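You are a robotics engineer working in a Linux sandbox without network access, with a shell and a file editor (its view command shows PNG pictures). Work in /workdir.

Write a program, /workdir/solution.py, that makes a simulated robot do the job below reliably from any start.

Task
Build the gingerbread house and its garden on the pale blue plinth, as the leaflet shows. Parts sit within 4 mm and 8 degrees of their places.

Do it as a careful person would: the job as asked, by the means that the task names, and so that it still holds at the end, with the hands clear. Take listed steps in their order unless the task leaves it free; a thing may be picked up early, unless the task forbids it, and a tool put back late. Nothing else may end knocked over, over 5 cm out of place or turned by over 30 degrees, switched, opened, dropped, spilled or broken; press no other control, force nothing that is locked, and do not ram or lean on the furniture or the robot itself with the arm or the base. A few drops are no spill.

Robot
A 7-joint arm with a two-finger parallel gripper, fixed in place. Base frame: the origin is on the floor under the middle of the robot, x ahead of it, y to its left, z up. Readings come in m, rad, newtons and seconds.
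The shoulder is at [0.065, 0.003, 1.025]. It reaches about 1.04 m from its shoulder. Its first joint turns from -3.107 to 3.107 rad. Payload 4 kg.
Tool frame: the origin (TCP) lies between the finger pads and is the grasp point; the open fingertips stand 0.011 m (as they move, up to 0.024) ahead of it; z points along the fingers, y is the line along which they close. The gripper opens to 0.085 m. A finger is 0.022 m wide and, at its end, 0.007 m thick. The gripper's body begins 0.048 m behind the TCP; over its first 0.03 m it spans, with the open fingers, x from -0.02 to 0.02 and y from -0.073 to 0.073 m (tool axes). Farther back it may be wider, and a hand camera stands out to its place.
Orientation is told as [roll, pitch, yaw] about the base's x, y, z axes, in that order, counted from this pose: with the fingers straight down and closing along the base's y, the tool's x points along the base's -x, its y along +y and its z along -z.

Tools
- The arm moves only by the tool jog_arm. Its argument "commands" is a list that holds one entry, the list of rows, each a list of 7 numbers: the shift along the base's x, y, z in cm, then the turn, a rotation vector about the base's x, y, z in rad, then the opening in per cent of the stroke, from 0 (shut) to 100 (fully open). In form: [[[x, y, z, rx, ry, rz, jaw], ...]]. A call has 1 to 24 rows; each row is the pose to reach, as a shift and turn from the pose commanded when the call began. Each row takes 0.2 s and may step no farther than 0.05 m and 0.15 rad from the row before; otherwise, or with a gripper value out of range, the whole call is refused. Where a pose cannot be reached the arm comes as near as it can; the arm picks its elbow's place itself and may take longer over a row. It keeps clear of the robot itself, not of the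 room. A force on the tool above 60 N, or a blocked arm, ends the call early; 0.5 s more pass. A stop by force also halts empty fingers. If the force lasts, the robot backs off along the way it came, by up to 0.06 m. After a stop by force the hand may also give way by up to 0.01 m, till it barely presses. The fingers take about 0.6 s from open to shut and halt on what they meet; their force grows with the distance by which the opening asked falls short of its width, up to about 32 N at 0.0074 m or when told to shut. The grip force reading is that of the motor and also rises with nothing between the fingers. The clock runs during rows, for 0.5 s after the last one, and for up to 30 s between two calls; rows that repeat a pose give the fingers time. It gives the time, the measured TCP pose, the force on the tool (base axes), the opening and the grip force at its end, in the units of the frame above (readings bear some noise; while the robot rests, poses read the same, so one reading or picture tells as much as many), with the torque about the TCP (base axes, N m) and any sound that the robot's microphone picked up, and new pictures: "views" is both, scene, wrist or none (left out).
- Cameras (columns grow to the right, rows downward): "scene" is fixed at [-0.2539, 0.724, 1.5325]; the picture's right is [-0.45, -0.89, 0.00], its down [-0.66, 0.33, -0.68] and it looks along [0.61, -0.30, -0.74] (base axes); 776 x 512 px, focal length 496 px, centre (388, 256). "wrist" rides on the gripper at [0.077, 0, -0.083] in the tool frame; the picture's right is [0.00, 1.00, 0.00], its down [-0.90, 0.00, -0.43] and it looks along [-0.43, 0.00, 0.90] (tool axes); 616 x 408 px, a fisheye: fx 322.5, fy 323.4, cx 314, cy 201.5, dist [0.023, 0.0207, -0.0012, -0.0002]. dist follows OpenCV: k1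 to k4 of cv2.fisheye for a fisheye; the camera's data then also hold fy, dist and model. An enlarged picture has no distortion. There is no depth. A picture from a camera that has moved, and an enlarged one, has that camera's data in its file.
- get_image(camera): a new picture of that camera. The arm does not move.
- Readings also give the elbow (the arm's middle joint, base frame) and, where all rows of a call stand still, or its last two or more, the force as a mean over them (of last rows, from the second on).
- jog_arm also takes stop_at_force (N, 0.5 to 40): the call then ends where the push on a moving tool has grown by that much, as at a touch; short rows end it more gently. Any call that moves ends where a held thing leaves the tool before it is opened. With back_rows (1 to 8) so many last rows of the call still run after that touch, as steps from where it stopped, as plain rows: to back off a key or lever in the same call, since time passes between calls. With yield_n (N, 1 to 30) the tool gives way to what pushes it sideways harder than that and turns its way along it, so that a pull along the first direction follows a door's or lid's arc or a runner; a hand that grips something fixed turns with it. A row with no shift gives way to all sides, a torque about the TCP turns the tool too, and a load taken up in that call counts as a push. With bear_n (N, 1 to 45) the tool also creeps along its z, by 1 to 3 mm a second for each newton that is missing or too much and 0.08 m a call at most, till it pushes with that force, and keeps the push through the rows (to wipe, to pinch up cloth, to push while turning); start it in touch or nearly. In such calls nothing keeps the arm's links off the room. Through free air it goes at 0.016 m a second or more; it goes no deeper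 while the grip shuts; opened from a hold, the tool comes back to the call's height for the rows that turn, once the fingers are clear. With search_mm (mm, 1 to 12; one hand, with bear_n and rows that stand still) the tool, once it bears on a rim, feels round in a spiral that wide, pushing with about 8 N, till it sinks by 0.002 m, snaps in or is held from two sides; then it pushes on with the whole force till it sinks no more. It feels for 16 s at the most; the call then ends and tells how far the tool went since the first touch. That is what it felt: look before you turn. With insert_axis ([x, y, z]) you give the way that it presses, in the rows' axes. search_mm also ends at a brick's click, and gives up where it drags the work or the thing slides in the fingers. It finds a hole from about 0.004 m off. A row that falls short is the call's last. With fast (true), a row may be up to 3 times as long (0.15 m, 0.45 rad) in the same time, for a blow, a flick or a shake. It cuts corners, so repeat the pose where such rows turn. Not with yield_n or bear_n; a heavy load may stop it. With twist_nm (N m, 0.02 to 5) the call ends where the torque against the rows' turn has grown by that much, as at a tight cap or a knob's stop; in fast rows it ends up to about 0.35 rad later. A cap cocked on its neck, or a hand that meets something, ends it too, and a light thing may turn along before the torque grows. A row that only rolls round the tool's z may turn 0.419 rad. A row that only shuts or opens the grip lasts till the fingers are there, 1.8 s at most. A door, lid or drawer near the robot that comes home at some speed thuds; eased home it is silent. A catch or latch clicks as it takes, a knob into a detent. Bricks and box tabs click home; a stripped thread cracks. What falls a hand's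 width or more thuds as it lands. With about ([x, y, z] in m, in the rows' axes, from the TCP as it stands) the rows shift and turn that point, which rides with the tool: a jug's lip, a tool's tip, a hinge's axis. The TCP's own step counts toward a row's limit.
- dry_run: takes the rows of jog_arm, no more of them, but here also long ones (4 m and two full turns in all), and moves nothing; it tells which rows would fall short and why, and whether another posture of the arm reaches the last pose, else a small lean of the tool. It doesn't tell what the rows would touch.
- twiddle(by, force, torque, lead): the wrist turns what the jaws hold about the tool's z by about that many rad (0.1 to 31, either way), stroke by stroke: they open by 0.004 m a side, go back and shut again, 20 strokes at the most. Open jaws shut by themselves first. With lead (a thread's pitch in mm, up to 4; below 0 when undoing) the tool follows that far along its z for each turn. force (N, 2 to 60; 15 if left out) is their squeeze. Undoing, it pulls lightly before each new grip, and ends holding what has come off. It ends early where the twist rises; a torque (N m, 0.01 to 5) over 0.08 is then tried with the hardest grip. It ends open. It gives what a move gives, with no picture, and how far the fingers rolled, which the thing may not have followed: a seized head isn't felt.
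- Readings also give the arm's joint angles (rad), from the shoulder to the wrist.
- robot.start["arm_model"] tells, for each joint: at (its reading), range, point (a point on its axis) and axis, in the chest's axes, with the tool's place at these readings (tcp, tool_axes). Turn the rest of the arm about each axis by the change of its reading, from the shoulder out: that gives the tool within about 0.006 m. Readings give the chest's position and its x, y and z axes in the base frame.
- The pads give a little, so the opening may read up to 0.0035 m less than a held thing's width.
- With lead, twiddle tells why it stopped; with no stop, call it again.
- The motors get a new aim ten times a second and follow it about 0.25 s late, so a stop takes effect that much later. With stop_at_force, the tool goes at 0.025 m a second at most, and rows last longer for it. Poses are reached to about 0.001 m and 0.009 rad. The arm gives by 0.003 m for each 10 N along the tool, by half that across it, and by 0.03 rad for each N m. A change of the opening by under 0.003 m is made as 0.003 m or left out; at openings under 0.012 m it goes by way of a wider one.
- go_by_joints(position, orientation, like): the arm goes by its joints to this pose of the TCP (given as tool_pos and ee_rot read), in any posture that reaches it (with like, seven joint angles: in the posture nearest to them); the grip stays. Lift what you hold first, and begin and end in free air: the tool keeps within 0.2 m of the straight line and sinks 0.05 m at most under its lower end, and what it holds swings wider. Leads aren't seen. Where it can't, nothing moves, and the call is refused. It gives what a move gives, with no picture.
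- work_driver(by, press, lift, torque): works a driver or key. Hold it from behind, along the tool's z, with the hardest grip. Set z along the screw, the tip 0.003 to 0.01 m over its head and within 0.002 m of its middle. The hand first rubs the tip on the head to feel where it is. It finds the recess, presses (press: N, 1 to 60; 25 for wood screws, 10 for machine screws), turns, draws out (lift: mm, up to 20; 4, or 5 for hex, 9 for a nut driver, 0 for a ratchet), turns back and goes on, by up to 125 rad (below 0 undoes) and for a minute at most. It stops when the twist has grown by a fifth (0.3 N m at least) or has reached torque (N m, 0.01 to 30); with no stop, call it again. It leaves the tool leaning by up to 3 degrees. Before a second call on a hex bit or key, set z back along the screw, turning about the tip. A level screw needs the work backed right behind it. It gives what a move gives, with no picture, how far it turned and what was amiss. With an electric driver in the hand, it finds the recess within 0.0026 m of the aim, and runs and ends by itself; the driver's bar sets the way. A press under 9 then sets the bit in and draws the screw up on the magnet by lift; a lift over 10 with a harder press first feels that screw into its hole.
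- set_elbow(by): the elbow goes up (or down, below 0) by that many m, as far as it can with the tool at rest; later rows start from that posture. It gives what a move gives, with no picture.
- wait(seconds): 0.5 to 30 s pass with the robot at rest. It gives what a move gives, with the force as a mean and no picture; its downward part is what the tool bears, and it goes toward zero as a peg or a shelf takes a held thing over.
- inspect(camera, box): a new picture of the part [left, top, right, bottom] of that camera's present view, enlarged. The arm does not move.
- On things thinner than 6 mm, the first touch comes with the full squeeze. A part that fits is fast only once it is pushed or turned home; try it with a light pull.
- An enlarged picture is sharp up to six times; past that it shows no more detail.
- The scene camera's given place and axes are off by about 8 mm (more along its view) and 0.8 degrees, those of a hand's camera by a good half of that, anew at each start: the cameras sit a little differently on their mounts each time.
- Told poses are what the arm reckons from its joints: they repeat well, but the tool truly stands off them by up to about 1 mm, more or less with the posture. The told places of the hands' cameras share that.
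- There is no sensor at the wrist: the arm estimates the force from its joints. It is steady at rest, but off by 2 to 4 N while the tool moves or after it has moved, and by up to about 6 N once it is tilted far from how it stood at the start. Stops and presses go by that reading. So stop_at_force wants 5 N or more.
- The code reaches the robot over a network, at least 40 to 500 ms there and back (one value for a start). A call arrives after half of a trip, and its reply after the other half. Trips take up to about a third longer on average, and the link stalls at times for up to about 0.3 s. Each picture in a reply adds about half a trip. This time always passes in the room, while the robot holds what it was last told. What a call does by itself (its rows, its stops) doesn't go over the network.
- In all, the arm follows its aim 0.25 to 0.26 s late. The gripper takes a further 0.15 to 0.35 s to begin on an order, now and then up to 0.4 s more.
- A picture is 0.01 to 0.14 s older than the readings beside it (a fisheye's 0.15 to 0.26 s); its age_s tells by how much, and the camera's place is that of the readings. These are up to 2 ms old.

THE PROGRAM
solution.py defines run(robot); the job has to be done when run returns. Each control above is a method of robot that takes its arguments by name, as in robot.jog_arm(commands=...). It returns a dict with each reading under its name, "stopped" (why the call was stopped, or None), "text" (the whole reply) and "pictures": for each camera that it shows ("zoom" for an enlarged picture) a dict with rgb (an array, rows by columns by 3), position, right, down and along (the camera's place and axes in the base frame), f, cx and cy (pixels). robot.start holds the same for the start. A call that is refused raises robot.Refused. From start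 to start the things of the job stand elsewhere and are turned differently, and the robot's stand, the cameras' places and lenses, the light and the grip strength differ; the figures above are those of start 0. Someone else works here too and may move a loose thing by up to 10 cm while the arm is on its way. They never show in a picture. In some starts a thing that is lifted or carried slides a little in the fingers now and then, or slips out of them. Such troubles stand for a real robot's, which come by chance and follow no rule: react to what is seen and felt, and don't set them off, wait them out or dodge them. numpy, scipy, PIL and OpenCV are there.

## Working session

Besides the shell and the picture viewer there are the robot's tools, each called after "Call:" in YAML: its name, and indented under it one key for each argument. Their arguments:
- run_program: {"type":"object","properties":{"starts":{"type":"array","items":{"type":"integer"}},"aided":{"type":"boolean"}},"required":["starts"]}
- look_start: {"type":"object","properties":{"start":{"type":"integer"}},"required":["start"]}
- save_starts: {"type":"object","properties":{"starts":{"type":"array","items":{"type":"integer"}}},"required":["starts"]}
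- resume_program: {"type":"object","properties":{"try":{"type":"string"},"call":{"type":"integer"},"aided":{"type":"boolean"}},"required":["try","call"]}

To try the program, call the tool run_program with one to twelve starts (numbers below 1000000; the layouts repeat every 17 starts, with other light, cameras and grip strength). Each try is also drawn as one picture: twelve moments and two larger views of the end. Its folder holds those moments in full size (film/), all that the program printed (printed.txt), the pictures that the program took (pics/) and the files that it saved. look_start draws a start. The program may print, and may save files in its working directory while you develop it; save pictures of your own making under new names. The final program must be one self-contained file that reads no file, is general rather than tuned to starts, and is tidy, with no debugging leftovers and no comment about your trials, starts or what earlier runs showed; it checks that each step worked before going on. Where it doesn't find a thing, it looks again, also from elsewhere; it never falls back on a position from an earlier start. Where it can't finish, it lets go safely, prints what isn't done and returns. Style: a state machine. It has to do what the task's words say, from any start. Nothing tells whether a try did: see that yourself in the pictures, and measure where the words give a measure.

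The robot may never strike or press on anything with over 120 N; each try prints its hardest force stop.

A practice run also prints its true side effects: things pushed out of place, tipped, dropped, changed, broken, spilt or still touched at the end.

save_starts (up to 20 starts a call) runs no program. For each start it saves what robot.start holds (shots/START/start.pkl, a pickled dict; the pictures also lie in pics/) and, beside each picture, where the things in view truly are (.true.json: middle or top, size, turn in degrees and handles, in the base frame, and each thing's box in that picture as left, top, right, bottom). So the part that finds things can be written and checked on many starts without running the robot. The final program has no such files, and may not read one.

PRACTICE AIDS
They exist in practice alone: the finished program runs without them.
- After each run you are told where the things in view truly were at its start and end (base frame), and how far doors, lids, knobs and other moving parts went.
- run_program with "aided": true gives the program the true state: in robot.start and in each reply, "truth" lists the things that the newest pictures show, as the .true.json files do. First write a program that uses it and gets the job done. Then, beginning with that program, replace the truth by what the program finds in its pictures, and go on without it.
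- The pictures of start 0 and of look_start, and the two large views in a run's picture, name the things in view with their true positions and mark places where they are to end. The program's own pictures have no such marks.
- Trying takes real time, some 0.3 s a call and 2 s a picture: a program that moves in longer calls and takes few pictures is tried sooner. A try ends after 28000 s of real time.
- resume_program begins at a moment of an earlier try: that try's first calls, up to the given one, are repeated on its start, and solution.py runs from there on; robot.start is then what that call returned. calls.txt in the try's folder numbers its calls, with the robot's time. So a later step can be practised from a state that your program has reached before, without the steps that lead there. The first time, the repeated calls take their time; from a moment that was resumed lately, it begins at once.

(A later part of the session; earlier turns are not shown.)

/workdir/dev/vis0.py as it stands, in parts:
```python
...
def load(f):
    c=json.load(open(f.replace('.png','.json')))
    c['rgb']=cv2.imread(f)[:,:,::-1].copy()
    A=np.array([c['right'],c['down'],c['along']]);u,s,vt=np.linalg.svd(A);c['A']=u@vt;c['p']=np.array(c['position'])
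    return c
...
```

```bash
cd /workdir; cat src/a_geometry.py src/b_kit.py src/c_vision.py; cat dev/ld.py dev/lib0.py
```

```text
"""Builds the gingerbread house and its garden on the plinth, step by step as the leaflet shows.

The kit's parts are described by their shapes.  Each is found by fitting its shape to the pictures, gripped just
hard enough to carry it, measured again in the hand above its place, let down, and checked.  `Builder` is the state
machine that does this; everything before it is geometry, vision and arm handling.

Poses are 4 x 4 matrices in the base frame, in metres.  Shapes are written down in millimetres.
"""
import functools
import itertools
import math

import cv2
import numpy as np
from scipy.ndimage import gaussian_filter1d
from scipy.optimize import least_squares
from scipy.spatial import ConvexHull
from scipy.spatial.transform import Rotation

MM = 0.001
DEG = math.pi / 180
X_AXIS, Y_AXIS, UP = np.eye(3)


# ---------------------------------------------------------------------------------------------------- geometry

def turn(vector):
    """Rotation matrix of a rotation vector."""
    return cv2.Rodrigues(np.asarray(vector, float))[0]


def turn_of(matrix):
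    """Rotation vector of a rotation matrix."""
    return Rotation.from_matrix(matrix).as_rotvec()


def frame(position=(0, 0, 0), rotation=None):
    pose = np.eye(4)
    pose[:3, 3] = position
    if rotation is not None:
        pose[:3, :3] = rotation
    return pose


def at(x=0, y=0, z=0, yaw=0, pitch=0, roll=0):
    """Pose from millimetres and degrees."""
    rotation = turn(UP * yaw * DEG) @ turn(Y_AXIS * pitch * DEG) @ turn(X_AXIS * roll * DEG)
    return frame(np.array([x, y, z]) * MM, rotation)


def inverse(pose):
    return frame(-pose[:3, :3].T @ pose[:3, 3], pose[:3, :3].T)


def placed(pose, points):
    return np.asarray(points) @ pose[:3, :3].T + pose[:3, 3]


def shifted(pose, shift):
    return frame(pose[:3, 3] + shift, pose[:3, :3])


def motion(six):
    """Pose of a small motion: three shifts, then a rotation vector."""
    return frame(six[:3], turn(six[3:]))


def motion_of(pose):
    return np.r_[pose[:3, 3], turn_of(pose[:3, :3])]


def unit(vectors):
    return vectors / (np.linalg.norm(vectors, axis=-1, keepdims=True) + 1e-12)


def wrapped(angle):
    return (angle + math.pi) % (2 * math.pi) - math.pi


def turn_between(a, b):
    """Rotation vector that takes the direction a to the direction b by the shortest way."""
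    axis = np.cross(a, b)
    return unit(axis) * math.atan2(np.linalg.norm(axis), np.dot(a, b))


def box(x, y, z):
    """Corners of a box; a single number stands for the range from minus to plus that number."""
    return np.array(list(itertools.product(*[(-r, r) if np.isscalar(r) else r for r in (x, y, z)])), float)


def circle(x, y, radius, sides=24):
    angles = np.arange(sides) * 2 * math.pi / sides
    return np.c_[x + radius * np.cos(angles), y + radius * np.sin(angles)]


def rectangle(x, y, length, width):
    return np.array([[-1, -1], [1, -1], [1, 1], [-1, 1]]) * [length / 2, width / 2] + [x, y]


def stroke(start, end, width):
    start, end = np.array(start, float), np.array(end, float)
    side = unit(end - start)[::-1] * [-width / 2, width / 2]
    return np.array([start - side, end - side, end + side, start + side])


def mirrored(outline):
    return [(-a, b) for a, b in outline]


def slab(outline, thickness):
    """Corners of a plate whose outline lies in the x-z plane."""
    return np.array([(x, y, z) for x, z in outline for y in (-thickness / 2, thickness / 2)], float)


def lathed(profile, sides=24):
    """Corners of a body of revolution about z, from (radius, height) pairs."""
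    return np.vstack([np.c_[circle(0, 0, r, sides), np.full(sides, z)] for r, z in profile])


class Shape:
    """A rigid thing: convex pieces with their colours, and marks (outlines on its faces).

    It keeps samples of its edges, for fitting to pictures, and of its skin, for colour and clearance tests.
    """

    def __init__(self, pieces, marks=(), rounding=0.0, spacing=2.5):
        self.rounding, self.spacing = rounding * MM, spacing * MM
        self.hulls = [ConvexHull(np.asarray(corners, float) * MM) for corners, _ in pieces]
        self.colours, self.marks = [colour for _, colour in pieces], marks
        faces = [hull.equations[np.unique(hull.equations.round(6), axis=0, return_index=True)[1]]
                 for hull in self.hulls]
        self.planes = np.vstack(faces)
        self.first_plane = np.cumsum([0] + [len(f) for f in faces[:-1]])
        self.corners = np.vstack([hull.points[hull.vertices] for hull in self.hulls])
        self.low, self.high = self.corners.min(0), self.corners.max(0)
        self.middle = (self.low + self.high) / 2
        self.radius = np.linalg.norm(self.corners - self.middle, axis=1).max()

    def piece_distances(self, points):
        return np.maximum.reduceat(points @ self.planes[:, :3].T + self.planes[:, 3], self.first_plane, axis=1)

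    def distance(self, points):
        """How far each point is outside the shape at least; negative inside."""
        return self.piece_distances(points).min(1)

    def hides(self, points, eye):
        """Whether the shape stands between each point and the eye."""
        ray = eye - points
        offset = points @ self.planes[:, :3].T + self.planes[:, 3] + 0.15 * MM
        rate = ray @ self.planes[:, :3].T
        crossing = -offset / np.where(np.abs(rate) < 1e-12, 1e-12, rate)
        enter = np.maximum.reduceat(np.where(rate <= -1e-12, crossing, 0.0), self.first_plane, axis=1)
        leave = np.minimum.reduceat(np.where(rate > -1e-12, crossing, 1.0), self.first_plane, axis=1)
        return (np.maximum(enter, 0) < np.minimum(leave, 1)).any(1)

    def _bare(self, points, piece):
        distances = self.piece_distances(points)
        distances[:, piece] = 1
        return distances.min(1) > 0.1 * MM

    def _along(self, start, end):
        length = np.linalg.norm(end - start)
        count = int(min(40, max(1, round(length / self.spacing))))
        return start + np.outer((np.arange(count) + 0.5) / count, end - start), length / count

    def edges(self):
        """Samples of the edges: point, tangent, both faces' normals, outward direction, length and colour."""
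        rows = []
        for piece, hull in enumerate(self.hulls):
            for face, neighbours in enumerate(hull.neighbors):
                for other in neighbours[neighbours > face]:
                    first, second = hull.equations[[face, other], :3]
                    start, end = hull.points[np.intersect1d(hull.simplices[face], hull.simplices[other])]
                    if first @ second > 0.9999 or np.linalg.norm(end - start) < 0.9 * MM:
                        continue
                    points, length = self._along(start, end)
                    rows += [(p, unit(end - start), first, second, unit(first + second), length, self.colours[piece])
                             for p in points[self._bare(points, piece)]]
        for plane, outline, colour in self.marks:
            corners = placed(plane, np.c_[np.asarray(outline) * MM, np.zeros(len(outline))])
            normal = plane[:3, 2]
            for start, end in zip(corners, np.roll(corners, -1, 0)):
                outward = unit(np.cross(end - start, normal))
                outward *= np.sign(outward @ (start - corners.mean(0)))
                points, length = self._along(start, end)
                rows += [(p, unit(end - start), normal, normal, outward, length, colour) for p in points]
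        return [np.array(column) for column in zip(*rows)]

    def skin(self):
        """Evenly spread samples of the surface: point, normal and colour."""
        rng, rows = np.random.default_rng(0), []
        for piece, hull in enumerate(self.hulls):
            triangles = hull.points[hull.simplices]
            areas = np.linalg.norm(np.cross(*(triangles[:, 1:] - triangles[:, :1]).transpose(1, 0, 2)), axis=1)
            count = int(min(3000, hull.area / self.spacing ** 2)) + 1
            face = np.searchsorted(np.cumsum(areas), (np.arange(count) + 0.5) / count * areas.sum())
            points = np.einsum("nk,nkd->nd", rng.dirichlet([1, 1, 1], count), triangles[face])
            bare = self._bare(points, piece)
            rows += [(p, n, self.colours[piece]) for p, n in zip(points[bare], hull.equations[face[bare], :3])]
        points, normals, colours = (np.array(column) for column in zip(*rows))
        colours = colours.astype("U12")
        for plane, outline, colour in self.marks:
            flat = placed(inverse(plane), points) / MM
            sides = ConvexHull(outline).equations
            colours[(np.abs(flat[:, 2]) < 2) & ((flat[:, :2] @ sides[:, :2].T + sides[:, 2]).max(1) < 0)] = colour
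        return points, normals, colours

    def cloud(self):
        """Corners, edges and skin, thinned out for clearance tests."""
        points = np.vstack([self.corners, self.edges[0], self.skin[0]])
        return points[np.unique(np.floor(points / (2 * self.spacing)), axis=0, return_index=True)[1]]


class Body:
    """A shape at a pose."""

    def __init__(self, shape, pose):
        self.shape, self.pose = shape, pose

    @property
    def middle(self):
        return placed(self.pose, self.shape.middle)

    def distance(self, points, within):
        """Least distance of the points from the body, or `within` if none is nearer than that."""
        local = (points - self.pose[:3, 3]) @ self.pose[:3, :3]
        near = local[((local > self.shape.low - within) & (local < self.shape.high + within)).all(1)]
        return min(within, self.shape.distance(near).min()) if len(near) else within

    def hides(self, points, eye):
        back = inverse(self.pose)
        points, eye = placed(back, points), placed(back, eye)
        rays, middle = unit(points - eye), self.shape.middle - eye
        near = middle @ middle - np.maximum(rays @ middle, 0) ** 2 < self.shape.radius ** 2
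        hidden = np.zeros(len(points), bool)
        if near.any():
            hidden[near] = self.shape.hides(points[near], eye)
        return hidden


def clearance(points, bodies, within):
    """Least distance of the points from any of the bodies, up to `within`."""
    low, high = points.min(0), points.max(0)
    for body in bodies:
        middle = body.middle
        if np.linalg.norm(middle - np.clip(middle, low, high)) < body.shape.radius + within:
            within = body.distance(points, within)
    return within


# ---------------------------------------------------------------------------------------------------- the kit
# The kit's frame lies in the middle of the plinth's top: x to the back, y to the left, z up.
# A plate's own frame lies in the middle of its shoulder line: x along it, y through it, z up.

PLATE = 7.0
TAB_DEPTH = 13.0
MAT_Z, TABLE_Z = -17.0, -23.0
ROOF_SLOPE, RIDGE_Z = 35.0, 92.0


def plate(colour, middle_pieces, side_pieces=(), tab=0, marks=(), side_marks=()):
    """A symmetric plate from the right halves of its middle pieces and from its right-hand pieces."""
    if tab:
        middle_pieces = [*middle_pieces, [(tab, 0), (tab, 1.5 - TAB_DEPTH), (tab - 1.5, -TAB_DEPTH)]]
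    outlines = [half + mirrored(half) for half in middle_pieces]
    outlines += [outline for piece in side_pieces for outline in (piece, mirrored(piece))]
    marks = [*marks, *side_marks, *[(mirrored(outline), tint) for outline, tint in side_marks]]
    faces = [at(y=-PLATE / 2 - 0.7, roll=90), at(y=PLATE / 2 + 0.7, yaw=180, roll=90)]
    return Shape([(slab(outline, PLATE), colour) for outline in outlines],
                 [(face, outline, tint) for face in faces for outline, tint in marks], rounding=0.8)


def gable(marks):
    body = [[(50, 0), (50, 57), (0, RIDGE_Z)]]
    hook = [[(50, 40), (55.7, 45.2), (54.1, 54.1), (50, 57)], [(55.7, 45.2), (64.5, 57.8), (59.3, 61.5), (54.1, 54.1)]]
    return plate("ginger", body, hook, 30, marks, [(stroke((0.6, 84.9), (46.3, 52.9), 1.9), "icing")])


def arc(z, radius, first):
    return [(radius * math.cos(a * DEG), z + radius * math.sin(a * DEG)) for a in range(first, 91, 30)]


DOOR_GABLE = gable([(circle(0, 64, 6.4, 12), "red"), (arc(29, 12, 0) + [(12, 2), (-12, 2)] + mirrored(arc(29, 12, 0)), "dark")])
WINDOW_GABLE = gable([(circle(0, 64, 6.4, 12), "yellow")])
WALL = plate("ginger", [[(42, 0), (42, 54)]], tab=24)
DARK_TREE = plate("fir", [[(27, 0), (14.5, 25)]], [[(3.8, 25), (14.5, 25), (14, 26), (3.8, 26)],
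                                                   [(3.8, 26), (21, 26), (8.5, 50), (5.3, 50), (3.8, 46)]], 12)
LIGHT_TREE = plate("lime", [[(21, 26.5), (2, 66)]], [[(5.3, 0), (27, 0), (14, 26.5), (3.8, 26.5), (3.8, 1.5)]])
FIGURE = plate("ginger", [[(13, 0), (9, 22)], [(9, 22), (9, 34)], [(7, 34), (7, 38)], arc(45, 10, -30)],
               [[(9, 26), (21, 25), (23, 29.5), (21, 34), (9, 34)]], 10)
DOOR = plate("red", [[(12, 0)] + arc(28, 12, 0)], tab=8)
FENCE = plate("wafer", [[(27, 0), (27, 16)]],
              [[(x - 4.8, 16), (x + 4.8, 16), (x + 4.8, 22), (x, 27), (x - 4.8, 22)] for x in (7.4, 22.2)], 18,
              [(rectangle(0, 7.5, 50, 1.9), "icing")])
CANDY = Shape([(lathed([(3.8, -13), (5, -11.5), (5, 47), (3.2, 49)], 16), "icing")])
GUMDROP_PROFILE = [(7.8, 0), (9, 1.2), (9, 20.5), (6.6, 26.2), (2.5, 29)]
ORANGE_GUMDROP = Shape([(lathed(GUMDROP_PROFILE), "orange")], spacing=2)
PURPLE_GUMDROP = Shape([(lathed(GUMDROP_PROFILE), "purple")], spacing=2)
PANEL = Shape([(box(59, 31, (0, 6)), "ginger"), (lathed([(9, 6), (9, 17), (6, 20)]), "red")],
              [(at(z=7), circle(x, 0, 4.5, 12), tint)
               for x, tint in ((-42, "fir"), (-22, "yellow"), (22, "yellow"), (42, "fir"))], rounding=0.4)
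ROLL = Shape([(lathed([(6, -59), (7, -58), (7, 58), (6, 59)], 16)[:, ::-1], "wafer")])
CHIMNEY_LEG = [(18, 0), (18, 18), (8, 18), (8, 5), (15, 0)]
CHIMNEY = Shape([(box(18, 11, (18, 36)), "chocolate"), (slab(CHIMNEY_LEG, 22), "chocolate"),
                 (slab(mirrored(CHIMNEY_LEG), 22), "chocolate"), (box(18.5, 11.5, (36, 39)), "icing")],
                rounding=0.4, spacing=2)

SLOTS = [(-16, 0, 7.6, 60.6), (76, 0, 7.6, 60.6), (-40, -18, 16.6, 7.6), (-40, 75, 7.6, 20.6)] + [
    (x, side * y, length, width) for side in (1, -1)
    for x, y, length, width in ((30, 46.5, 48.6, 7.6), (40, 106, 7.6, 24.6), (-86, 75, 7.6, 36.6))]
HOLES = [(-86, 30, 5.35), (-86, -30, 5.35), (-42, -70, 9.5), (-42, -108, 9.5)]
PLINTH = Shape([(box(105, 140, (MAT_Z, 0)), "blue")],
               [(at(), outline, "socket") for outline in
                [rectangle(*slot) for slot in SLOTS] + [circle(*hole, 20) for hole in HOLES]], spacing=3)


# ---------------------------------------------------------------------------------------------------- the hand

def fingertip(opening):
    """How far the fingertips stand ahead of the TCP, in mm, at an opening in mm."""
    return math.sqrt(57.5 ** 2 - (opening / 2 - 5.7) ** 2) - 33.3


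@functools.lru_cache(maxsize=None)
def hand(opening):
    """The gripper and the wrist in the tool's frame, at an opening in whole mm."""
    def link(outline, half_width):
        return np.array([(x, y, z) for y, z in outline for x in (-half_width, half_width)])

    def bar(start, end, radius, half_width):
        return link(np.vstack([circle(*start, radius, 8), circle(*end, radius, 8)]), half_width)

    half, tip = opening / 2, fingertip(opening)
    crank = 0.8 * (1 - opening / 85) - 0.12
    knuckle = (30.6 + 31.7 * math.cos(crank), -83.5 + 31.7 * math.sin(crank))
    finger = [box(11, (half, half + 7.3), (tip - 38, tip)),
              link([(half + 7, tip - 4), (half + 12, tip - 6), (half + 14, tip - 38), (half + 7, tip - 38)], 9),
              link([(half + 2, tip - 38), (half + 14, tip - 34), (half + 31, tip - 47), (half + 31, tip - 57),
                    (half + 2, tip - 52)], 13.5),
              bar((half + 7.5, tip - 44.5), (13.2, -77.5), 6.5, 19.5),
              bar((half + 25.5, tip - 51), knuckle, 6.5, 12), bar((30.6, -83.5), knuckle, 7.5, 12.5)]
    fixed = [box(19, 38, (-100, -63)), lathed([(39, -140), (39, -90)], 12), lathed([(47, -330), (43, -135)], 12),
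             box((74, 106), 14, (-116, -84)), box((35, 80), 6, (-125, -100)), box((-66, -38), 20, (-135, -80)),
             box((35, 85), 48, (-178, -135))]
    pieces = finger + [piece * [1, -1, 1] for piece in finger] + fixed
    return Shape([(piece, "dark") for piece in pieces], spacing=4)


# ---------------------------------------------------------------------------------------------------- vision

class View:
    """A picture with its camera's pose (x right, y down, z along the view)."""

    def __init__(self, picture):
        self.rgb = np.asarray(picture["rgb"])
        axes = np.array([picture["right"], picture["down"], picture["along"]], float).T
        self.pose = frame(picture["position"], Rotation.from_matrix(axes).as_matrix())
        self.focal = np.array([picture["f"], picture.get("fy", picture["f"])], float)
        self.centre = np.array([picture["cx"], picture["cy"]], float) - 0.5
        self.fisheye = picture.get("dist") if picture.get("model") == "fisheye" else None
        self.size = np.array(self.rgb.shape[1::-1])
        self.white = np.zeros(3)
        self.blockers = []

    @property
    def eye(self):
        return self.pose[:3, 3]

    def logs(self):
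        return np.log(cv2.GaussianBlur(self.rgb.astype(np.float32), (0, 0), 0.7) + 8)

    def project(self, points):
        local = (np.asarray(points) - self.eye) @ self.pose[:3, :3]
        if self.fisheye is None:
            return self.centre + self.focal * local[..., :2] / np.maximum(local[..., 2:], 1e-3)
        radius = np.linalg.norm(local[..., :2], axis=-1, keepdims=True) + 1e-12
        angle = np.arctan2(radius, local[..., 2:])
        bent = angle * (1 + sum(k * angle ** (2 * i + 2) for i, k in enumerate(self.fisheye)))
        return self.centre + self.focal * local[..., :2] * bent / radius

    def inside(self, pixels, margin=2):
        return ((pixels >= margin) & (pixels <= self.size - 1 - margin)).all(-1)

    def sample(self, image, pixels):
        """Values of an image of this view at a two-dimensional array of pixels."""
        return cv2.remap(image, pixels.astype(np.float32), None, cv2.INTER_LINEAR, borderMode=cv2.BORDER_REPLICATE)

    def sees(self, points, bodies):
        seen = self.inside(self.project(points))
        for body in [*bodies, *self.blockers]:
            if seen.any():
                seen[seen] = ~body.hides(points[seen], self.eye)
        return seen
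import glob,json,sys,os,pickle
_src=''.join(open(f).read() for f in sorted(glob.glob('/workdir/src/[a-y]_*.py')))
open('/workdir/dev/_all.py','w').write(_src)
from _all import *
def pic(f):
    c=json.load(open(f.replace('.png','.json')));c['rgb']=cv2.imread(f)[:,:,::-1].copy();return c
def save(f,ims,cols=3,scale=1):
    if scale!=1: ims=[cv2.resize(i,None,fx=scale,fy=scale,interpolation=cv2.INTER_AREA if scale<1 else cv2.INTER_CUBIC) for i in ims]
    W=max(i.shape[1] for i in ims);H=max(i.shape[0] for i in ims);M=np.zeros((H*((len(ims)+cols-1)//cols),W*min(cols,len(ims)),3),np.uint8)
    for k,i in enumerate(ims): M[(k//cols)*H:(k//cols)*H+i.shape[0],(k%cols)*W:(k%cols)*W+i.shape[1]]=i
    cv2.imwrite('/workdir/pics/'+f,M[:,:,::-1])
def draw(view,bodies,im=None,col=(0,255,255),others=(),s=1):
    if im is None: im=view.rgb.copy() if s==1 else cv2.resize(view.rgb,None,fx=s,fy=s,interpolation=cv2.INTER_CUBIC)
    for b in bodies:
        P,T,n1,n2,out,L,c=b.shape.edges;R=b.pose[:3,:3];P=placed(b.pose,P);e=view.eye-P
        f1=((n1@R.T)*e).sum(1)>0;f2=((n2@R.T)*e).sum(1)>0;d=(n1*n2).sum(1)
        k=(f1!=f2)|(f1&f2&((d<.85)|(d>.9999)));k&=view.sees(P,[*bodies,*others])
        for p,t,l in zip(P[k],T[k]@R.T,L[k]):
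            u=((view.project([p-t*l*.3,p+t*l*.3])+.5)*s-.5)*16
            cv2.line(im,tuple(u[0].astype(int)),tuple(u[1].astype(int)),col,1,cv2.LINE_AA,4)
    return im
np.set_printoptions(suppress=True,linewidth=200)
import pickle, math
import numpy as np
from scipy.spatial.transform import Rotation as Rot
R0=np.diag([-1.,1,-1])
def rpy(r,p,y): return Rot.from_euler('xyz',[r,p,y]).as_matrix()@R0
class Arm:
    def __init__(s,robot):
        s.r=robot; s.last=robot.start; s.sync(); s.jaw=100
    def sync(s):
        s.p=np.array(s.last['tool_pos']); s.R=rpy(*s.last['ee_rot'])
    def go(s,p=None,R=None,jaw=None,step=0.04,views=None,hold=1,**kw):
        p=s.p if p is None else np.array(p,float); R=s.R if R is None else R
        jaw=s.jaw if jaw is None else jaw
        while True:
            d=p-s.p; w=Rot.from_matrix(R@s.R.T).as_rotvec()
            n=max(1,math.ceil(np.linalg.norm(d)/step),math.ceil(np.linalg.norm(w)/0.14))
            m=min(n,22)
            rows=[[*(d*100*k/n),*(w*k/n),jaw] for k in range(1,m+1)]
            if m==n: rows+= [rows[-1]]*hold
            a=dict(kw)
            if views and m==n: a['views']=views
            s.last=s.r.jog_arm(commands=[[[float(x) for x in r] for r in rows]],**a)
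            s.jaw=jaw
            if s.last['stopped']:
                print('STOP',s.last['stopped']); s.sync(); return s.last
            s.p=s.p+d*m/n; s.R=Rot.from_rotvec(w*m/n).as_matrix()@s.R
            if m==n: return s.last
CAMP=np.array([0.077,0,-0.083])
def fish(cam,P):
    X=np.array([cam['right'],cam['down'],cam['along']])@(np.array(P)-cam['position'])
    r=np.hypot(X[0],X[1]);t=np.arctan2(r,X[2]);k=cam['dist']
    td=t*(1+k[0]*t**2+k[1]*t**4+k[2]*t**6+k[3]*t**8)
    return np.array([cam['cx']+cam['f']*td*X[0]/r,cam['cy']+cam['fy']*td*X[1]/r])
def view(a,target,dist,yaw,tilt,halfs,off=0.17):
    """camera looks at target from dist, ray tilted by tilt from vertical; target 'off' rad above the axis"""
    Rz=Rot.from_euler('z',yaw).as_matrix()
    R=rpy(0,0.444-tilt-off,yaw)
    c=np.array(target)-dist*(Rz@np.array([math.sin(tilt),0,-math.cos(tilt)]))
    p=c-R@CAMP
    r=a.go(p,R,hold=2)
    print('view',target,p.round(3),r['tool_pos'],r['joint angles'])
    cam=dict(a.r.start['pictures']['wrist']); Rt=rpy(*r['ee_rot'])
    cam['position']=np.array(r['tool_pos'])+Rt@CAMP
    cam['right']=Rt@[0,1,0];cam['down']=Rt@[-0.9025,0,-0.4308];cam['along']=Rt@[-0.4308,0,0.9025]
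    for h in halfs:
        T=target
        if isinstance(h,tuple): T,h=h
        u=fish(cam,T); s=cam['f']*math.atan(h/np.linalg.norm(np.array(T)-cam['position']))
        b=[max(0,u[0]-s),max(0,u[1]-s),min(616,u[0]+s),min(408,u[1]+s)]
        a.r.inspect(camera='wrist',box=[int(x) for x in b])
def sz(robot,P,h):
    c=robot.start['pictures']['scene'];X=np.array([c['right'],c['down'],c['along']])@(np.array(P)-c['position'])
    u=np.array([c['cx'],c['cy']])+c['f']*X[:2]/X[2];s=c['f']*h/X[2]
    robot.inspect(camera='scene',box=[int(max(0,u[0]-s*1.5)),int(max(0,u[1]-s)),int(min(776,u[0]+s*1.5)),int(min(512,u[1]+s))])
def pr(t,r): print(t,r['time_s'],r['tool_pos'],r['ee_rot'],'F',r['contact_force'],r['moment'],r['gripper_width'],r['grip_force'],r['stopped'])
```

```bash
cd /workdir; ls start0 start0/pics shots/0 shots/0/pics; cat start0/pics/000_scene.json; echo; cat start0/pics/000_wrist.json; echo; cat shots/0/pics/*scene.true.json | head -60; for r in runs/*; do echo $r $(ls $r/pics 2>/dev/null| grep png | wc -l); done; cat solution.py | tail -40
```

```text
shots/0:
pics
start.pkl

shots/0/pics:
000_scene.json
000_scene.png
000_scene.true.json
000_wrist.json
000_wrist.png
000_wrist.true.json

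start0:
pics

start0/pics:
000_scene.json
000_scene.png
000_wrist.json
000_wrist.png
{"position": [-0.2539, 0.724, 1.5325], "right": [-0.4478, -0.8941, 0.0], "down": [-0.6574, 0.3292, -0.6778], "along": [0.6061, -0.3035, -0.7352], "f": 496.1, "cx": 388.0, "cy": 256.0, "age_s": 0.11}
{"position": [0.382, -0.029, 1.13], "right": [0.0016, 1.0, -0.0012], "down": [0.9025, -0.0009, 0.4308], "along": [0.4308, -0.0018, -0.9025], "f": 322.5, "cx": 314.0, "cy": 201.5, "fy": 323.4, "dist": [0.023, 0.0207, -0.0012, -0.0002], "model": "fisheye", "age_s": 0.185}
{"time_s": 0.0, "things": [{"name": "candy stick", "centre": [0.064, 0.629, 0.76], "size": [0.01, 0.01, 0.062], "yaw": -45.0, "tilt": 0, "foot_top_z": [0.729, 0.791], "box": [344, 424, 352, 444]}, {"name": "window gable", "centre": [0.315, 0.675, 0.781], "size": [0.129, 0.007, 0.105], "yaw": -45.0, "tilt": 0, "foot_top_z": [0.729, 0.834], "box": [246, 287, 283, 355]}, {"name": "side wall", "centre": [0.226, 0.764, 0.762], "size": [0.084, 0.007, 0.067], "yaw": -45.0, "tilt": 0, "foot_top_z": [0.729, 0.796], "box": [214, 354, 250, 414]}, {"name": "side wall", "centre": [0.195, 0.732, 0.762], "size": [0.084, 0.007, 0.067], "yaw": -45.0, "tilt": 0, "foot_top_z": [0.729, 0.796], "box": [240, 361, 273, 422]}, {"name": "chocolate chimney", "centre": [0.649, 0.088, 0.742], "size": [0.037, 0.023, 0.039], "yaw": -58.0, "tilt": 10, "foot_top_z": [0.72, 0.765], "box": [438, 140, 453, 161]}, {"name": "door gable", "centre": [0.283, 0.643, 0.781], "size": [0.129, 0.007, 0.105], "yaw": -45.0, "tilt": 0, "foot_top_z": [0.729, 0.834], "box": [270, 293, 305, 361]}, {"name": "dark tree half", "centre": [0.156, 0.707, 0.76], "size": [0.054, 0.007, 0.062], "yaw": -45.0, "tilt": 0, "foot_top_z": [0.729, 0.791], "box": [272, 393, 291, 428]}, {"name":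 "dark tree half", "centre": [0.216, 0.647, 0.76], "size": [0.054, 0.007, 0.062], "yaw": -45.0, "tilt": 0, "foot_top_z": [0.729, 0.791], "box": [295, 349, 312, 382]}, {"name": "biscuit door", "centre": [0.276, 0.587, 0.755], "size": [0.024, 0.007, 0.053], "yaw": -45.0, "tilt": 0, "foot_top_z": [0.729, 0.782], "box": [317, 314, 327, 335]}, {"name": "gingerbread figure", "centre": [0.244, 0.555, 0.763], "size": [0.046, 0.007, 0.068], "yaw": -45.0, "tilt": 0, "foot_top_z": [0.729, 0.796], "box": [338, 316, 351, 342]}, {"name": "wafer fence", "centre": [0.124, 0.675, 0.749], "size": [0.054, 0.007, 0.04], "yaw": -45.0, "tilt": 0, "foot_top_z": [0.729, 0.769], "box": [297, 398, 316, 436]}, {"name": "wafer fence", "centre": [0.184, 0.615, 0.749], "size": [0.054, 0.007, 0.04], "yaw": -45.0, "tilt": 0, "foot_top_z": [0.729, 0.769], "box": [319, 355, 335, 389]}, {"name": "light tree half", "centre": [0.467, 0.212, 0.759], "size": [0.054, 0.007, 0.066], "yaw": -45.0, "tilt": 0, "foot_top_z": [0.726, 0.792], "box": [437, 189, 445, 219]}, {"name": "roof panel", "centre": [0.615, 0.356, 0.736], "size": [0.062, 0.118, 0.02], "yaw": 113.0, "tilt": 0, "foot_top_z": [0.726, 0.746], "box": [332, 176, 385, 209]}, {"name": "gumdrop", "centre": [0.004, 0.57, 0.729], "size": [0.018, 0.018, 0.029], "yaw": -45.0, "tilt": 90, "foot_top_z": [0.717, 0.741], "box": [390, 451, 410, 466]}, {"name": "light tree half", "centre": [0.527, 0.152, 0.759], "size": [0.054, 0.007, 0.066], "yaw": -45.0, "tilt": 0, "foot_top_z": [0.726, 0.792], "box": [445, 167, 453, 196]}]}runs/002_start12 2
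runs/003_start12 13
runs/004_start12 7
runs/005_start12 17
runs/006_start12 9
runs/007_start12 18
runs/008_start12 9
runs/009_start12 10
runs/010_start12 2
runs/011_start12 14
    p=c-R@CAMP
    r=a.go(p,R,hold=2)
    print('view',target,p.round(3),r['tool_pos'],r['joint angles'])
    cam=dict(a.r.start['pictures']['wrist']); Rt=rpy(*r['ee_rot'])
    cam['position']=np.array(r['tool_pos'])+Rt@CAMP
    cam['right']=Rt@[0,1,0];cam['down']=Rt@[-0.9025,0,-0.4308];cam['along']=Rt@[-0.4308,0,0.9025]
    for h in halfs:
        T=target
        if isinstance(h,tuple): T,h=h
        u=fish(cam,T); s=cam['f']*math.atan(h/np.linalg.norm(np.array(T)-cam['position']))
        b=[max(0,u[0]-s),max(0,u[1]-s),min(616,u[0]+s),min(408,u[1]+s)]
        a.r.inspect(camera='wrist',box=[int(x) for x in b])
def sz(robot,P,h):
    c=robot.start['pictures']['scene'];X=np.array([c['right'],c['down'],c['along']])@(np.array(P)-c['position'])
    u=np.array([c['cx'],c['cy']])+c['f']*X[:2]/X[2];s=c['f']*h/X[2]
    robot.inspect(camera='scene',box=[int(max(0,u[0]-s*1.5)),int(max(0,u[1]-s)),int(min(776,u[0]+s*1.5)),int(min(512,u[1]+s))])
def pr(t,r): print(t,r['time_s'],r['tool_pos'],r['ee_rot'],'F',r['contact_force'],r['moment'],r['gripper_width'],r['grip_force'],r['stopped'])
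def run(robot):
    a=Arm(robot); R=rpy(0,0,-math.pi/2)
    for n,x,y,top,w,X,Y in [('gabF',.555,.355,.834,6.3,-16,0),('fence',.465,.405,.769,6.3,-86,75),('candy',.39,.5,.791,8.5,-86,-30)]:
        a.go([x,y,0.88],R,jaw=25)
        z=top+0.004
        a.go([x,y,z])
        r=a.go(jaw=w/0.85,hold=0); pg=np.array(r['tool_pos']); print(n,pg,r['grip_force'])
        a.go(a.p+[0,0,0.02],step=0.005)
        a.go([x,y,0.93]); 
        T=np.array([0.5004+X/1000,0.1202+Y/1000,z])
        a.go([T[0],T[1],0.93]); a.go(T+[0,0,0.04],rpy(0,0,-math.pi/2-0.8)); sz(robot,[T[0],T[1],0.785],0.04)
        r=a.go(T+[0,0,0.016],R,views='wrist'); robot.inspect(camera='wrist',box=[214,70,414,270])
        for dx,dy in [(0,0),(.6,0),(-.6,0),(1.1,0),(-1.1,0),(0,1),(0,-1),(1.6,0),(-1.6,0),(0,1.8),(0,-1.8),(2.2,0),(0,2.6)]:
            q=T+[dx/1000,dy/1000,0]
            a.go(q+[0,0,0.019],hold=0)
            r0=a.go(q+[0,0,0.015],hold=0)
            r=a.go(q+[0,0,0.010],step=0.002,hold=0)
            print(f" {dx},{dy}:",((np.array(r0['tool_pos'])-T)*1000).round(1),((np.array(r['tool_pos'])-T)*1000).round(1),(np.array(r['contact_force'])-r0['contact_force']).round(1),r['grip_force'])
            a.go(q+[0,0,0.019],step=0.003,hold=0)
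        robot.inspect(camera='wrist',box=[214,70,414,270])
        a.go(T+[0,0,0.016]);a.go(T,step=0.003)
        a.go(jaw=25,hold=0)
        a.go([T[0],T[1],0.93]); a.go([x,y,0.93])
```

View /workdir/start0/pics/000_scene.png

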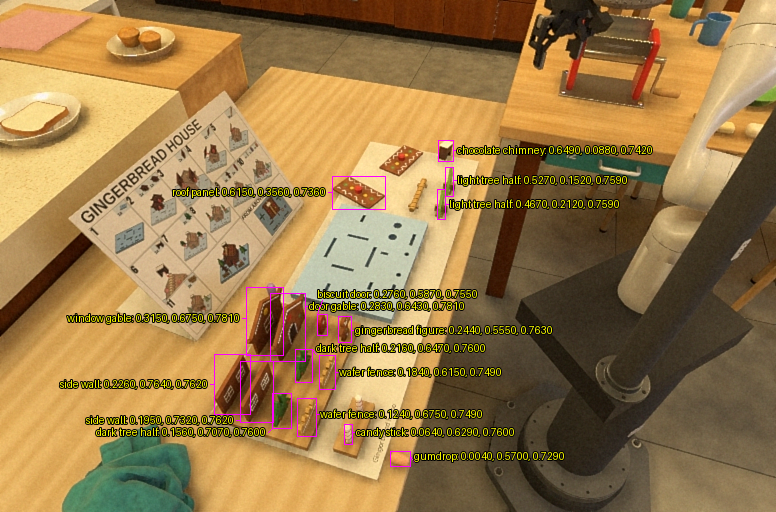

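View /workdir/pics/mont0.png

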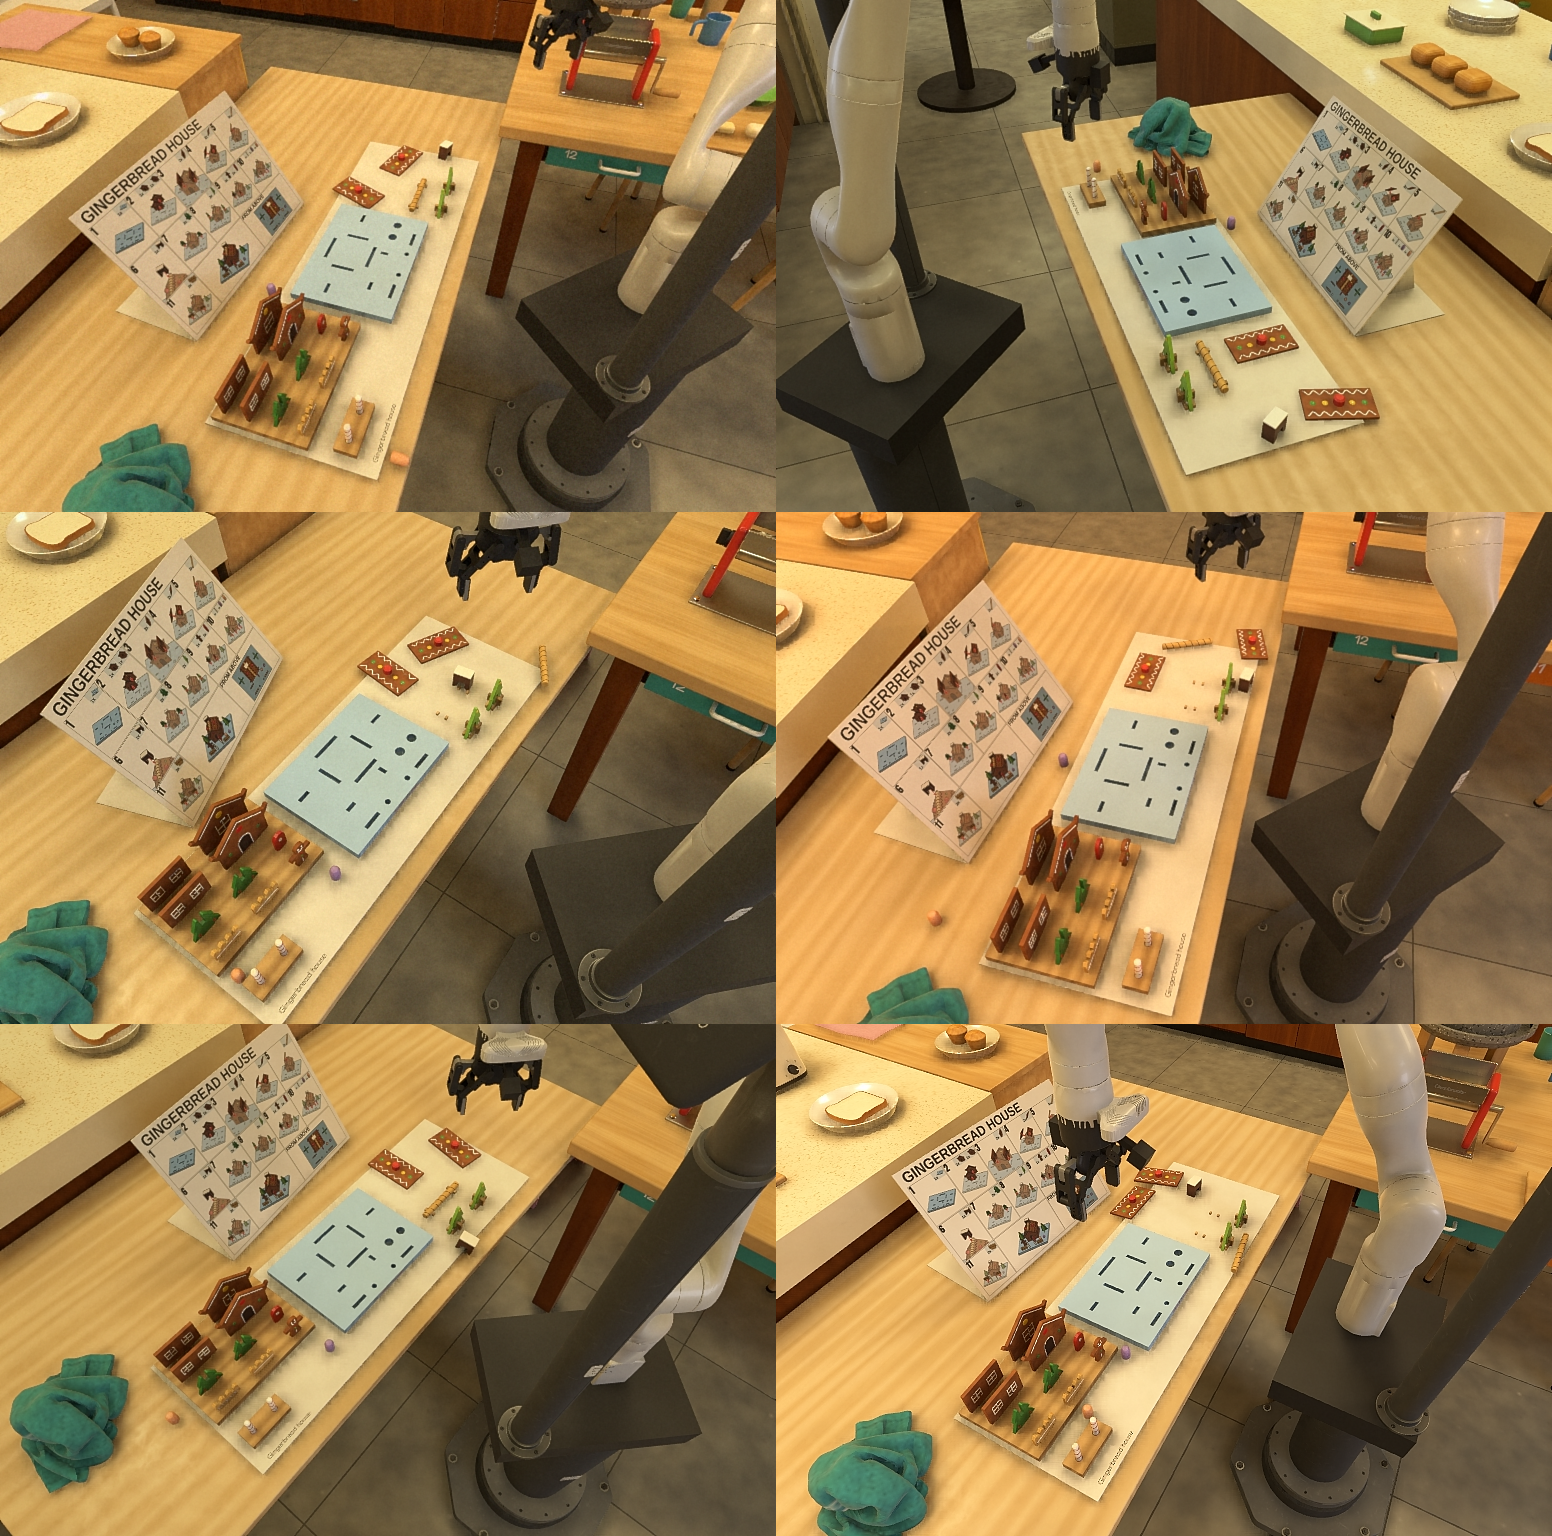

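```bash
cd /workdir; cat > dev/t7.py <<'E'
from ld import *
for s in range(17):
    st=pickle.load(open(f'/workdir/shots/{s}/start.pkl','rb'))
    T=json.load(open(f'/workdir/shots/{s}/pics/000_scene.true.json'))['things']
    g=[t for t in T if t['name']=='door gable']
    c=st['pictures']['scene']
    print(s,np.round(st['tool_pos'],2),np.round(st['ee_rot'],2),np.round(st['joint angles'],2),np.round(c['position'],2),round(c['f']),g and (g[0]['centre'],g[0]['yaw']), np.round(st['chest position'],3))
print(st.keys()); print(st['arm_model']); print(st['text'])
E
cd dev; python t7.py
```

```text
0 [ 0.46 -0.03  1.05] [ 0.  0. -0.] [ 2.15 -0.8   1.4   1.62  0.78  1.66  2.4 ] [-0.25  0.72  1.53] 496 ([0.283, 0.643, 0.781], -45.0) [0.    0.    1.025]
1 [0.2  0.42 1.03] [0. 0. 0.] [ 1.22  0.33 -0.04  1.52  0.02  1.29  1.87] [ 0.82 -0.56  1.6 ] 703 ([0.283, 0.643, 0.781], -45.0) [-0.     0.     1.025]
2 [0.42 0.26 1.07] [0. 0. 0.] [ 0.48  0.32 -0.2   1.39  0.06  1.44  2.46] [-0.23  0.51  1.62] 574 ([0.248, 0.679, 0.781], -45.0) [0.    0.    1.025]
3 [0.54 0.06 0.99] [0. 0. 0.] [-0.42  0.64 -0.94  1.42  0.52  1.34  2.6 ] [-0.26  0.66  1.58] 582 ([0.248, 0.537, 0.781], -45.0) [-0.    -0.     1.025]
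4 [0.42 0.18 1.03] [0. 0. 0.] [-0.03  0.32 -0.66  1.6   0.2   1.29  2.48] [-0.28  0.42  1.67] 543 ([0.212, 0.643, 0.781], -45.0) [0.    0.    1.025]
5 [0.49 0.24 1.06] [-0.  0. -0.] [ 0.27  0.47 -0.41  1.24  0.18  1.47  2.48] [0.11 0.72 1.56] 513 ([0.555, 0.355, 0.781], -90.0) [ 0.    -0.     1.025]
6 [0.15 0.44 1.01] [0. 0. 0.] [ 1.37  0.35 -0.    1.54  0.    1.25  1.77] [ 0.69 -0.38  1.59] 520 ([0.318, 0.537, 0.781], -45.0) [0.    0.    1.025]
7 [0.54 0.06 0.97] [0. 0. 0.] [-0.42  0.65 -0.94  1.45  0.53  1.31  2.57] [-0.4   0.5   1.55] 588 ([0.248, 0.679, 0.781], -45.0) [0.    0.    1.025]
8 [0.41 0.24 1.07] [0. 0. 0.] [ 0.28  0.32 -0.45  1.42  0.14  1.44  2.42] [-0.64  0.64  1.8 ] 703 ([0.248, 0.679, 0.781], -45.0) [ 0.    -0.     1.025]
9 [0.49 0.02 0.99] [0. 0. 0.] [-0.74  0.79 -1.47  1.6   0.79  1.48  2.36] [-0.43  0.62  1.86] 703 ([0.283, 0.502, 0.781], -45.0) [-0.    -0.     1.025]
10 [ 0.46 -0.04  1.04] [ 0. -0. -0.] [ 2.12 -0.84  1.37  1.64  0.82  1.66  2.41] [-0.37  0.41  1.44] 525 ([0.283, 0.573, 0.781], -45.0) [0.    0.    1.025]
11 [ 0.54 -0.04  1.01] [ 0. -0.  0.] [ 0.39  0.51  0.77  1.43 -0.36  1.34 -2.74] [-0.34  0.36  1.54] 598 ([0.318, 0.537, 0.781], -45.0) [-0.    -0.     1.025]
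12 [0.51 0.05 0.97] [0. 0. 0.] [-0.49  0.6  -0.99  1.59  0.52  1.24  2.55] [-0.04  0.79  1.38] 660 ([0.555, 0.355, 0.781], -90.0) [-0.     0.     1.025]
13 [0.15 0.41 1.06] [ 0.  0. -0.] [ 1.34  0.27 -0.02  1.5   0.    1.36  1.78] [ 0.54 -0.29  1.55] 588 ([0.283, 0.643, 0.781], -45.0) [-0.     0.     1.025]
14 [ 0.53 -0.11  1.  ] [0. 0. 0.] [ 0.25  0.52  0.77  1.44 -0.37  1.32 -2.59] [0.06 0.65 1.61] 564 ([0.555, 0.355, 0.781], -90.0) [0.    0.    1.025]
15 [0.51 0.03 0.97] [0. 0. 0.] [-0.64  0.74 -1.25  1.57  0.71  1.35  2.45] [ 0.87 -0.26  1.42] 532 ([0.248, 0.537, 0.781], -45.0) [0.    0.    1.025]
16 [0.33 0.36 1.05] [ 0.  0. -0.] [ 0.9   0.35 -0.05  1.43  0.02  1.36  2.19] [-0.43  0.59  1.44] 642 ([0.212, 0.643, 0.781], -45.0) [-0.     0.     1.025]
dict_keys(['stopped', 'text', 'time_s', 'tool_pos', 'ee_rot', 'contact_force', 'moment', 'gripper_width', 'grip_force', 'joint angles', 'elbow', 'chest position', 'chest axes', 'pictures', 'arm_model'])
{'at': [0.89623, 0.35186, -0.05393, 1.42838, 0.01833, 1.36048, 2.18847], 'range': [[-3.05433, 3.05433], [-2.19911, 2.19911], [-3.05433, 3.05433], [0.03491, 2.53073], [-3.05433, 3.05433], [-2.04204, 2.04204], [-3.05433, 3.05433]], 'point': [[0.06, 0.0, -0.1284], [0.0642, -0.0034, 0.0], [0.1144, 0.0493, 0.1975], [0.1545, 0.1096, 0.3951], [0.2678, 0.2793, 0.352], [0.3279, 0.3638, 0.3301], [0.3278, 0.3641, 0.1626]], 'axis': [[0.0, 0.0, 1.0], [-0.781, 0.6245, 0.0], [-0.2152, -0.2691, -0.9388], [-0.8115, 0.5841, 0.0186], [-0.5684, -0.7962, 0.2073], [-0.8138, 0.5811, 0.0006], [-0.0004, -0.0016, 1.0]], 'slides': [False, False, False, False, False, False, False], 'tcp': [0.3279, 0.3644, 0.0206], 'tool_axes': [[-1.0, 0.0025, -0.0004], [0.0025, 1.0, 0.0016], [0.0004, 0.0016, -1.0]]}
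time_s: 0.0
tool_pos: [0.3281, 0.3643, 1.0454]
ee_rot: [0.002, 0.0, -0.004]
contact_force: [0.0, 0.0, 0.0]
moment: [0.0, 0.0, 0.0]
gripper_width: 0.0852
grip_force: 0.1
joint angles: [0.897, 0.353, -0.054, 1.428, 0.019, 1.36, 2.189]
elbow: [0.155, 0.11, 1.4199]
chest position: [-0.0001, 0.0001, 1.0248]
chest axes: [[1.0, -0.0002, 0.0], [0.0002, 1.0, 0.0], [0.0, 0.0, 1.0]]
```

```bash
cd /workdir; ls runs/007_start12/pics runs/011_start12/pics; cat runs/011_start12/pics/003*.json; echo;cat runs/011_start12/pics/002*.json; echo; head -12 runs/011_start12/calls.txt | cut -c1-250; python - <<'E'
import pickle
st=pickle.load(open('/workdir/shots/16/start.pkl','rb'))
print({k:v for k,v in st['pictures']['wrist'].items() if k!='rgb'})
E
```

```text
runs/007_start12/pics:
000_scene.json
000_scene.png
000_wrist.json
000_wrist.png
002_zoom.json
002_zoom.png
005_zoom.json
005_zoom.png
009_zoom.json
009_zoom.png
010_zoom.json
010_zoom.png
011_zoom.json
011_zoom.png
012_zoom.json
012_zoom.png
013_zoom.json
013_zoom.png
016_zoom.json
016_zoom.png
018_zoom.json
018_zoom.png
022_zoom.json
022_zoom.png
023_zoom.json
023_zoom.png
024_zoom.json
024_zoom.png
027_zoom.json
027_zoom.png
028_zoom.json
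028_zoom.png
030_zoom.json
030_zoom.png
033_zoom.json
033_zoom.png

runs/011_start12/pics:
000_scene.json
000_scene.png
000_wrist.json
000_wrist.png
010_zoom.json
010_zoom.png
011_wrist.json
011_wrist.png
013_zoom.json
013_zoom.png
079_zoom.json
079_zoom.png
096_zoom.json
096_zoom.png
097_wrist.json
097_wrist.png
098_zoom.json
098_zoom.png
159_zoom.json
159_zoom.png
175_zoom.json
175_zoom.png
176_wrist.json
176_wrist.png
177_zoom.json
177_zoom.png
235_zoom.json
235_zoom.png


1 3.3 s jog_arm
2 4.8 s jog_arm
3 6.3 s jog_arm
4 8.3 s jog_arm
5 9.8 s jog_arm
6 12.2 s jog_arm
7 14.5 s jog_arm
8 14.9 s inspect
9 17.3 s jog_arm
10 17.8 s inspect
11 19.1 s jog_arm
12 20.1 s jog_arm
{'position': array([0.2509, 0.3642, 1.1289]), 'right': array([0.0021, 1.    , 0.0013]), 'down': array([ 0.9021, -0.0024,  0.4316]), 'along': array([ 4.316e-01,  2.000e-04, -9.021e-01]), 'f': 322.5, 'cx': 314.0, 'cy': 201.5, 'fy': 323.4, 'dist': array([ 0.023 ,  0.0207, -0.0012, -0.0002]), 'model': 'fisheye', 'age_s': 0.218}cat: 'runs/011_start12/pics/003*.json': No such file or directory
cat: 'runs/011_start12/pics/002*.json': No such file or directory
```

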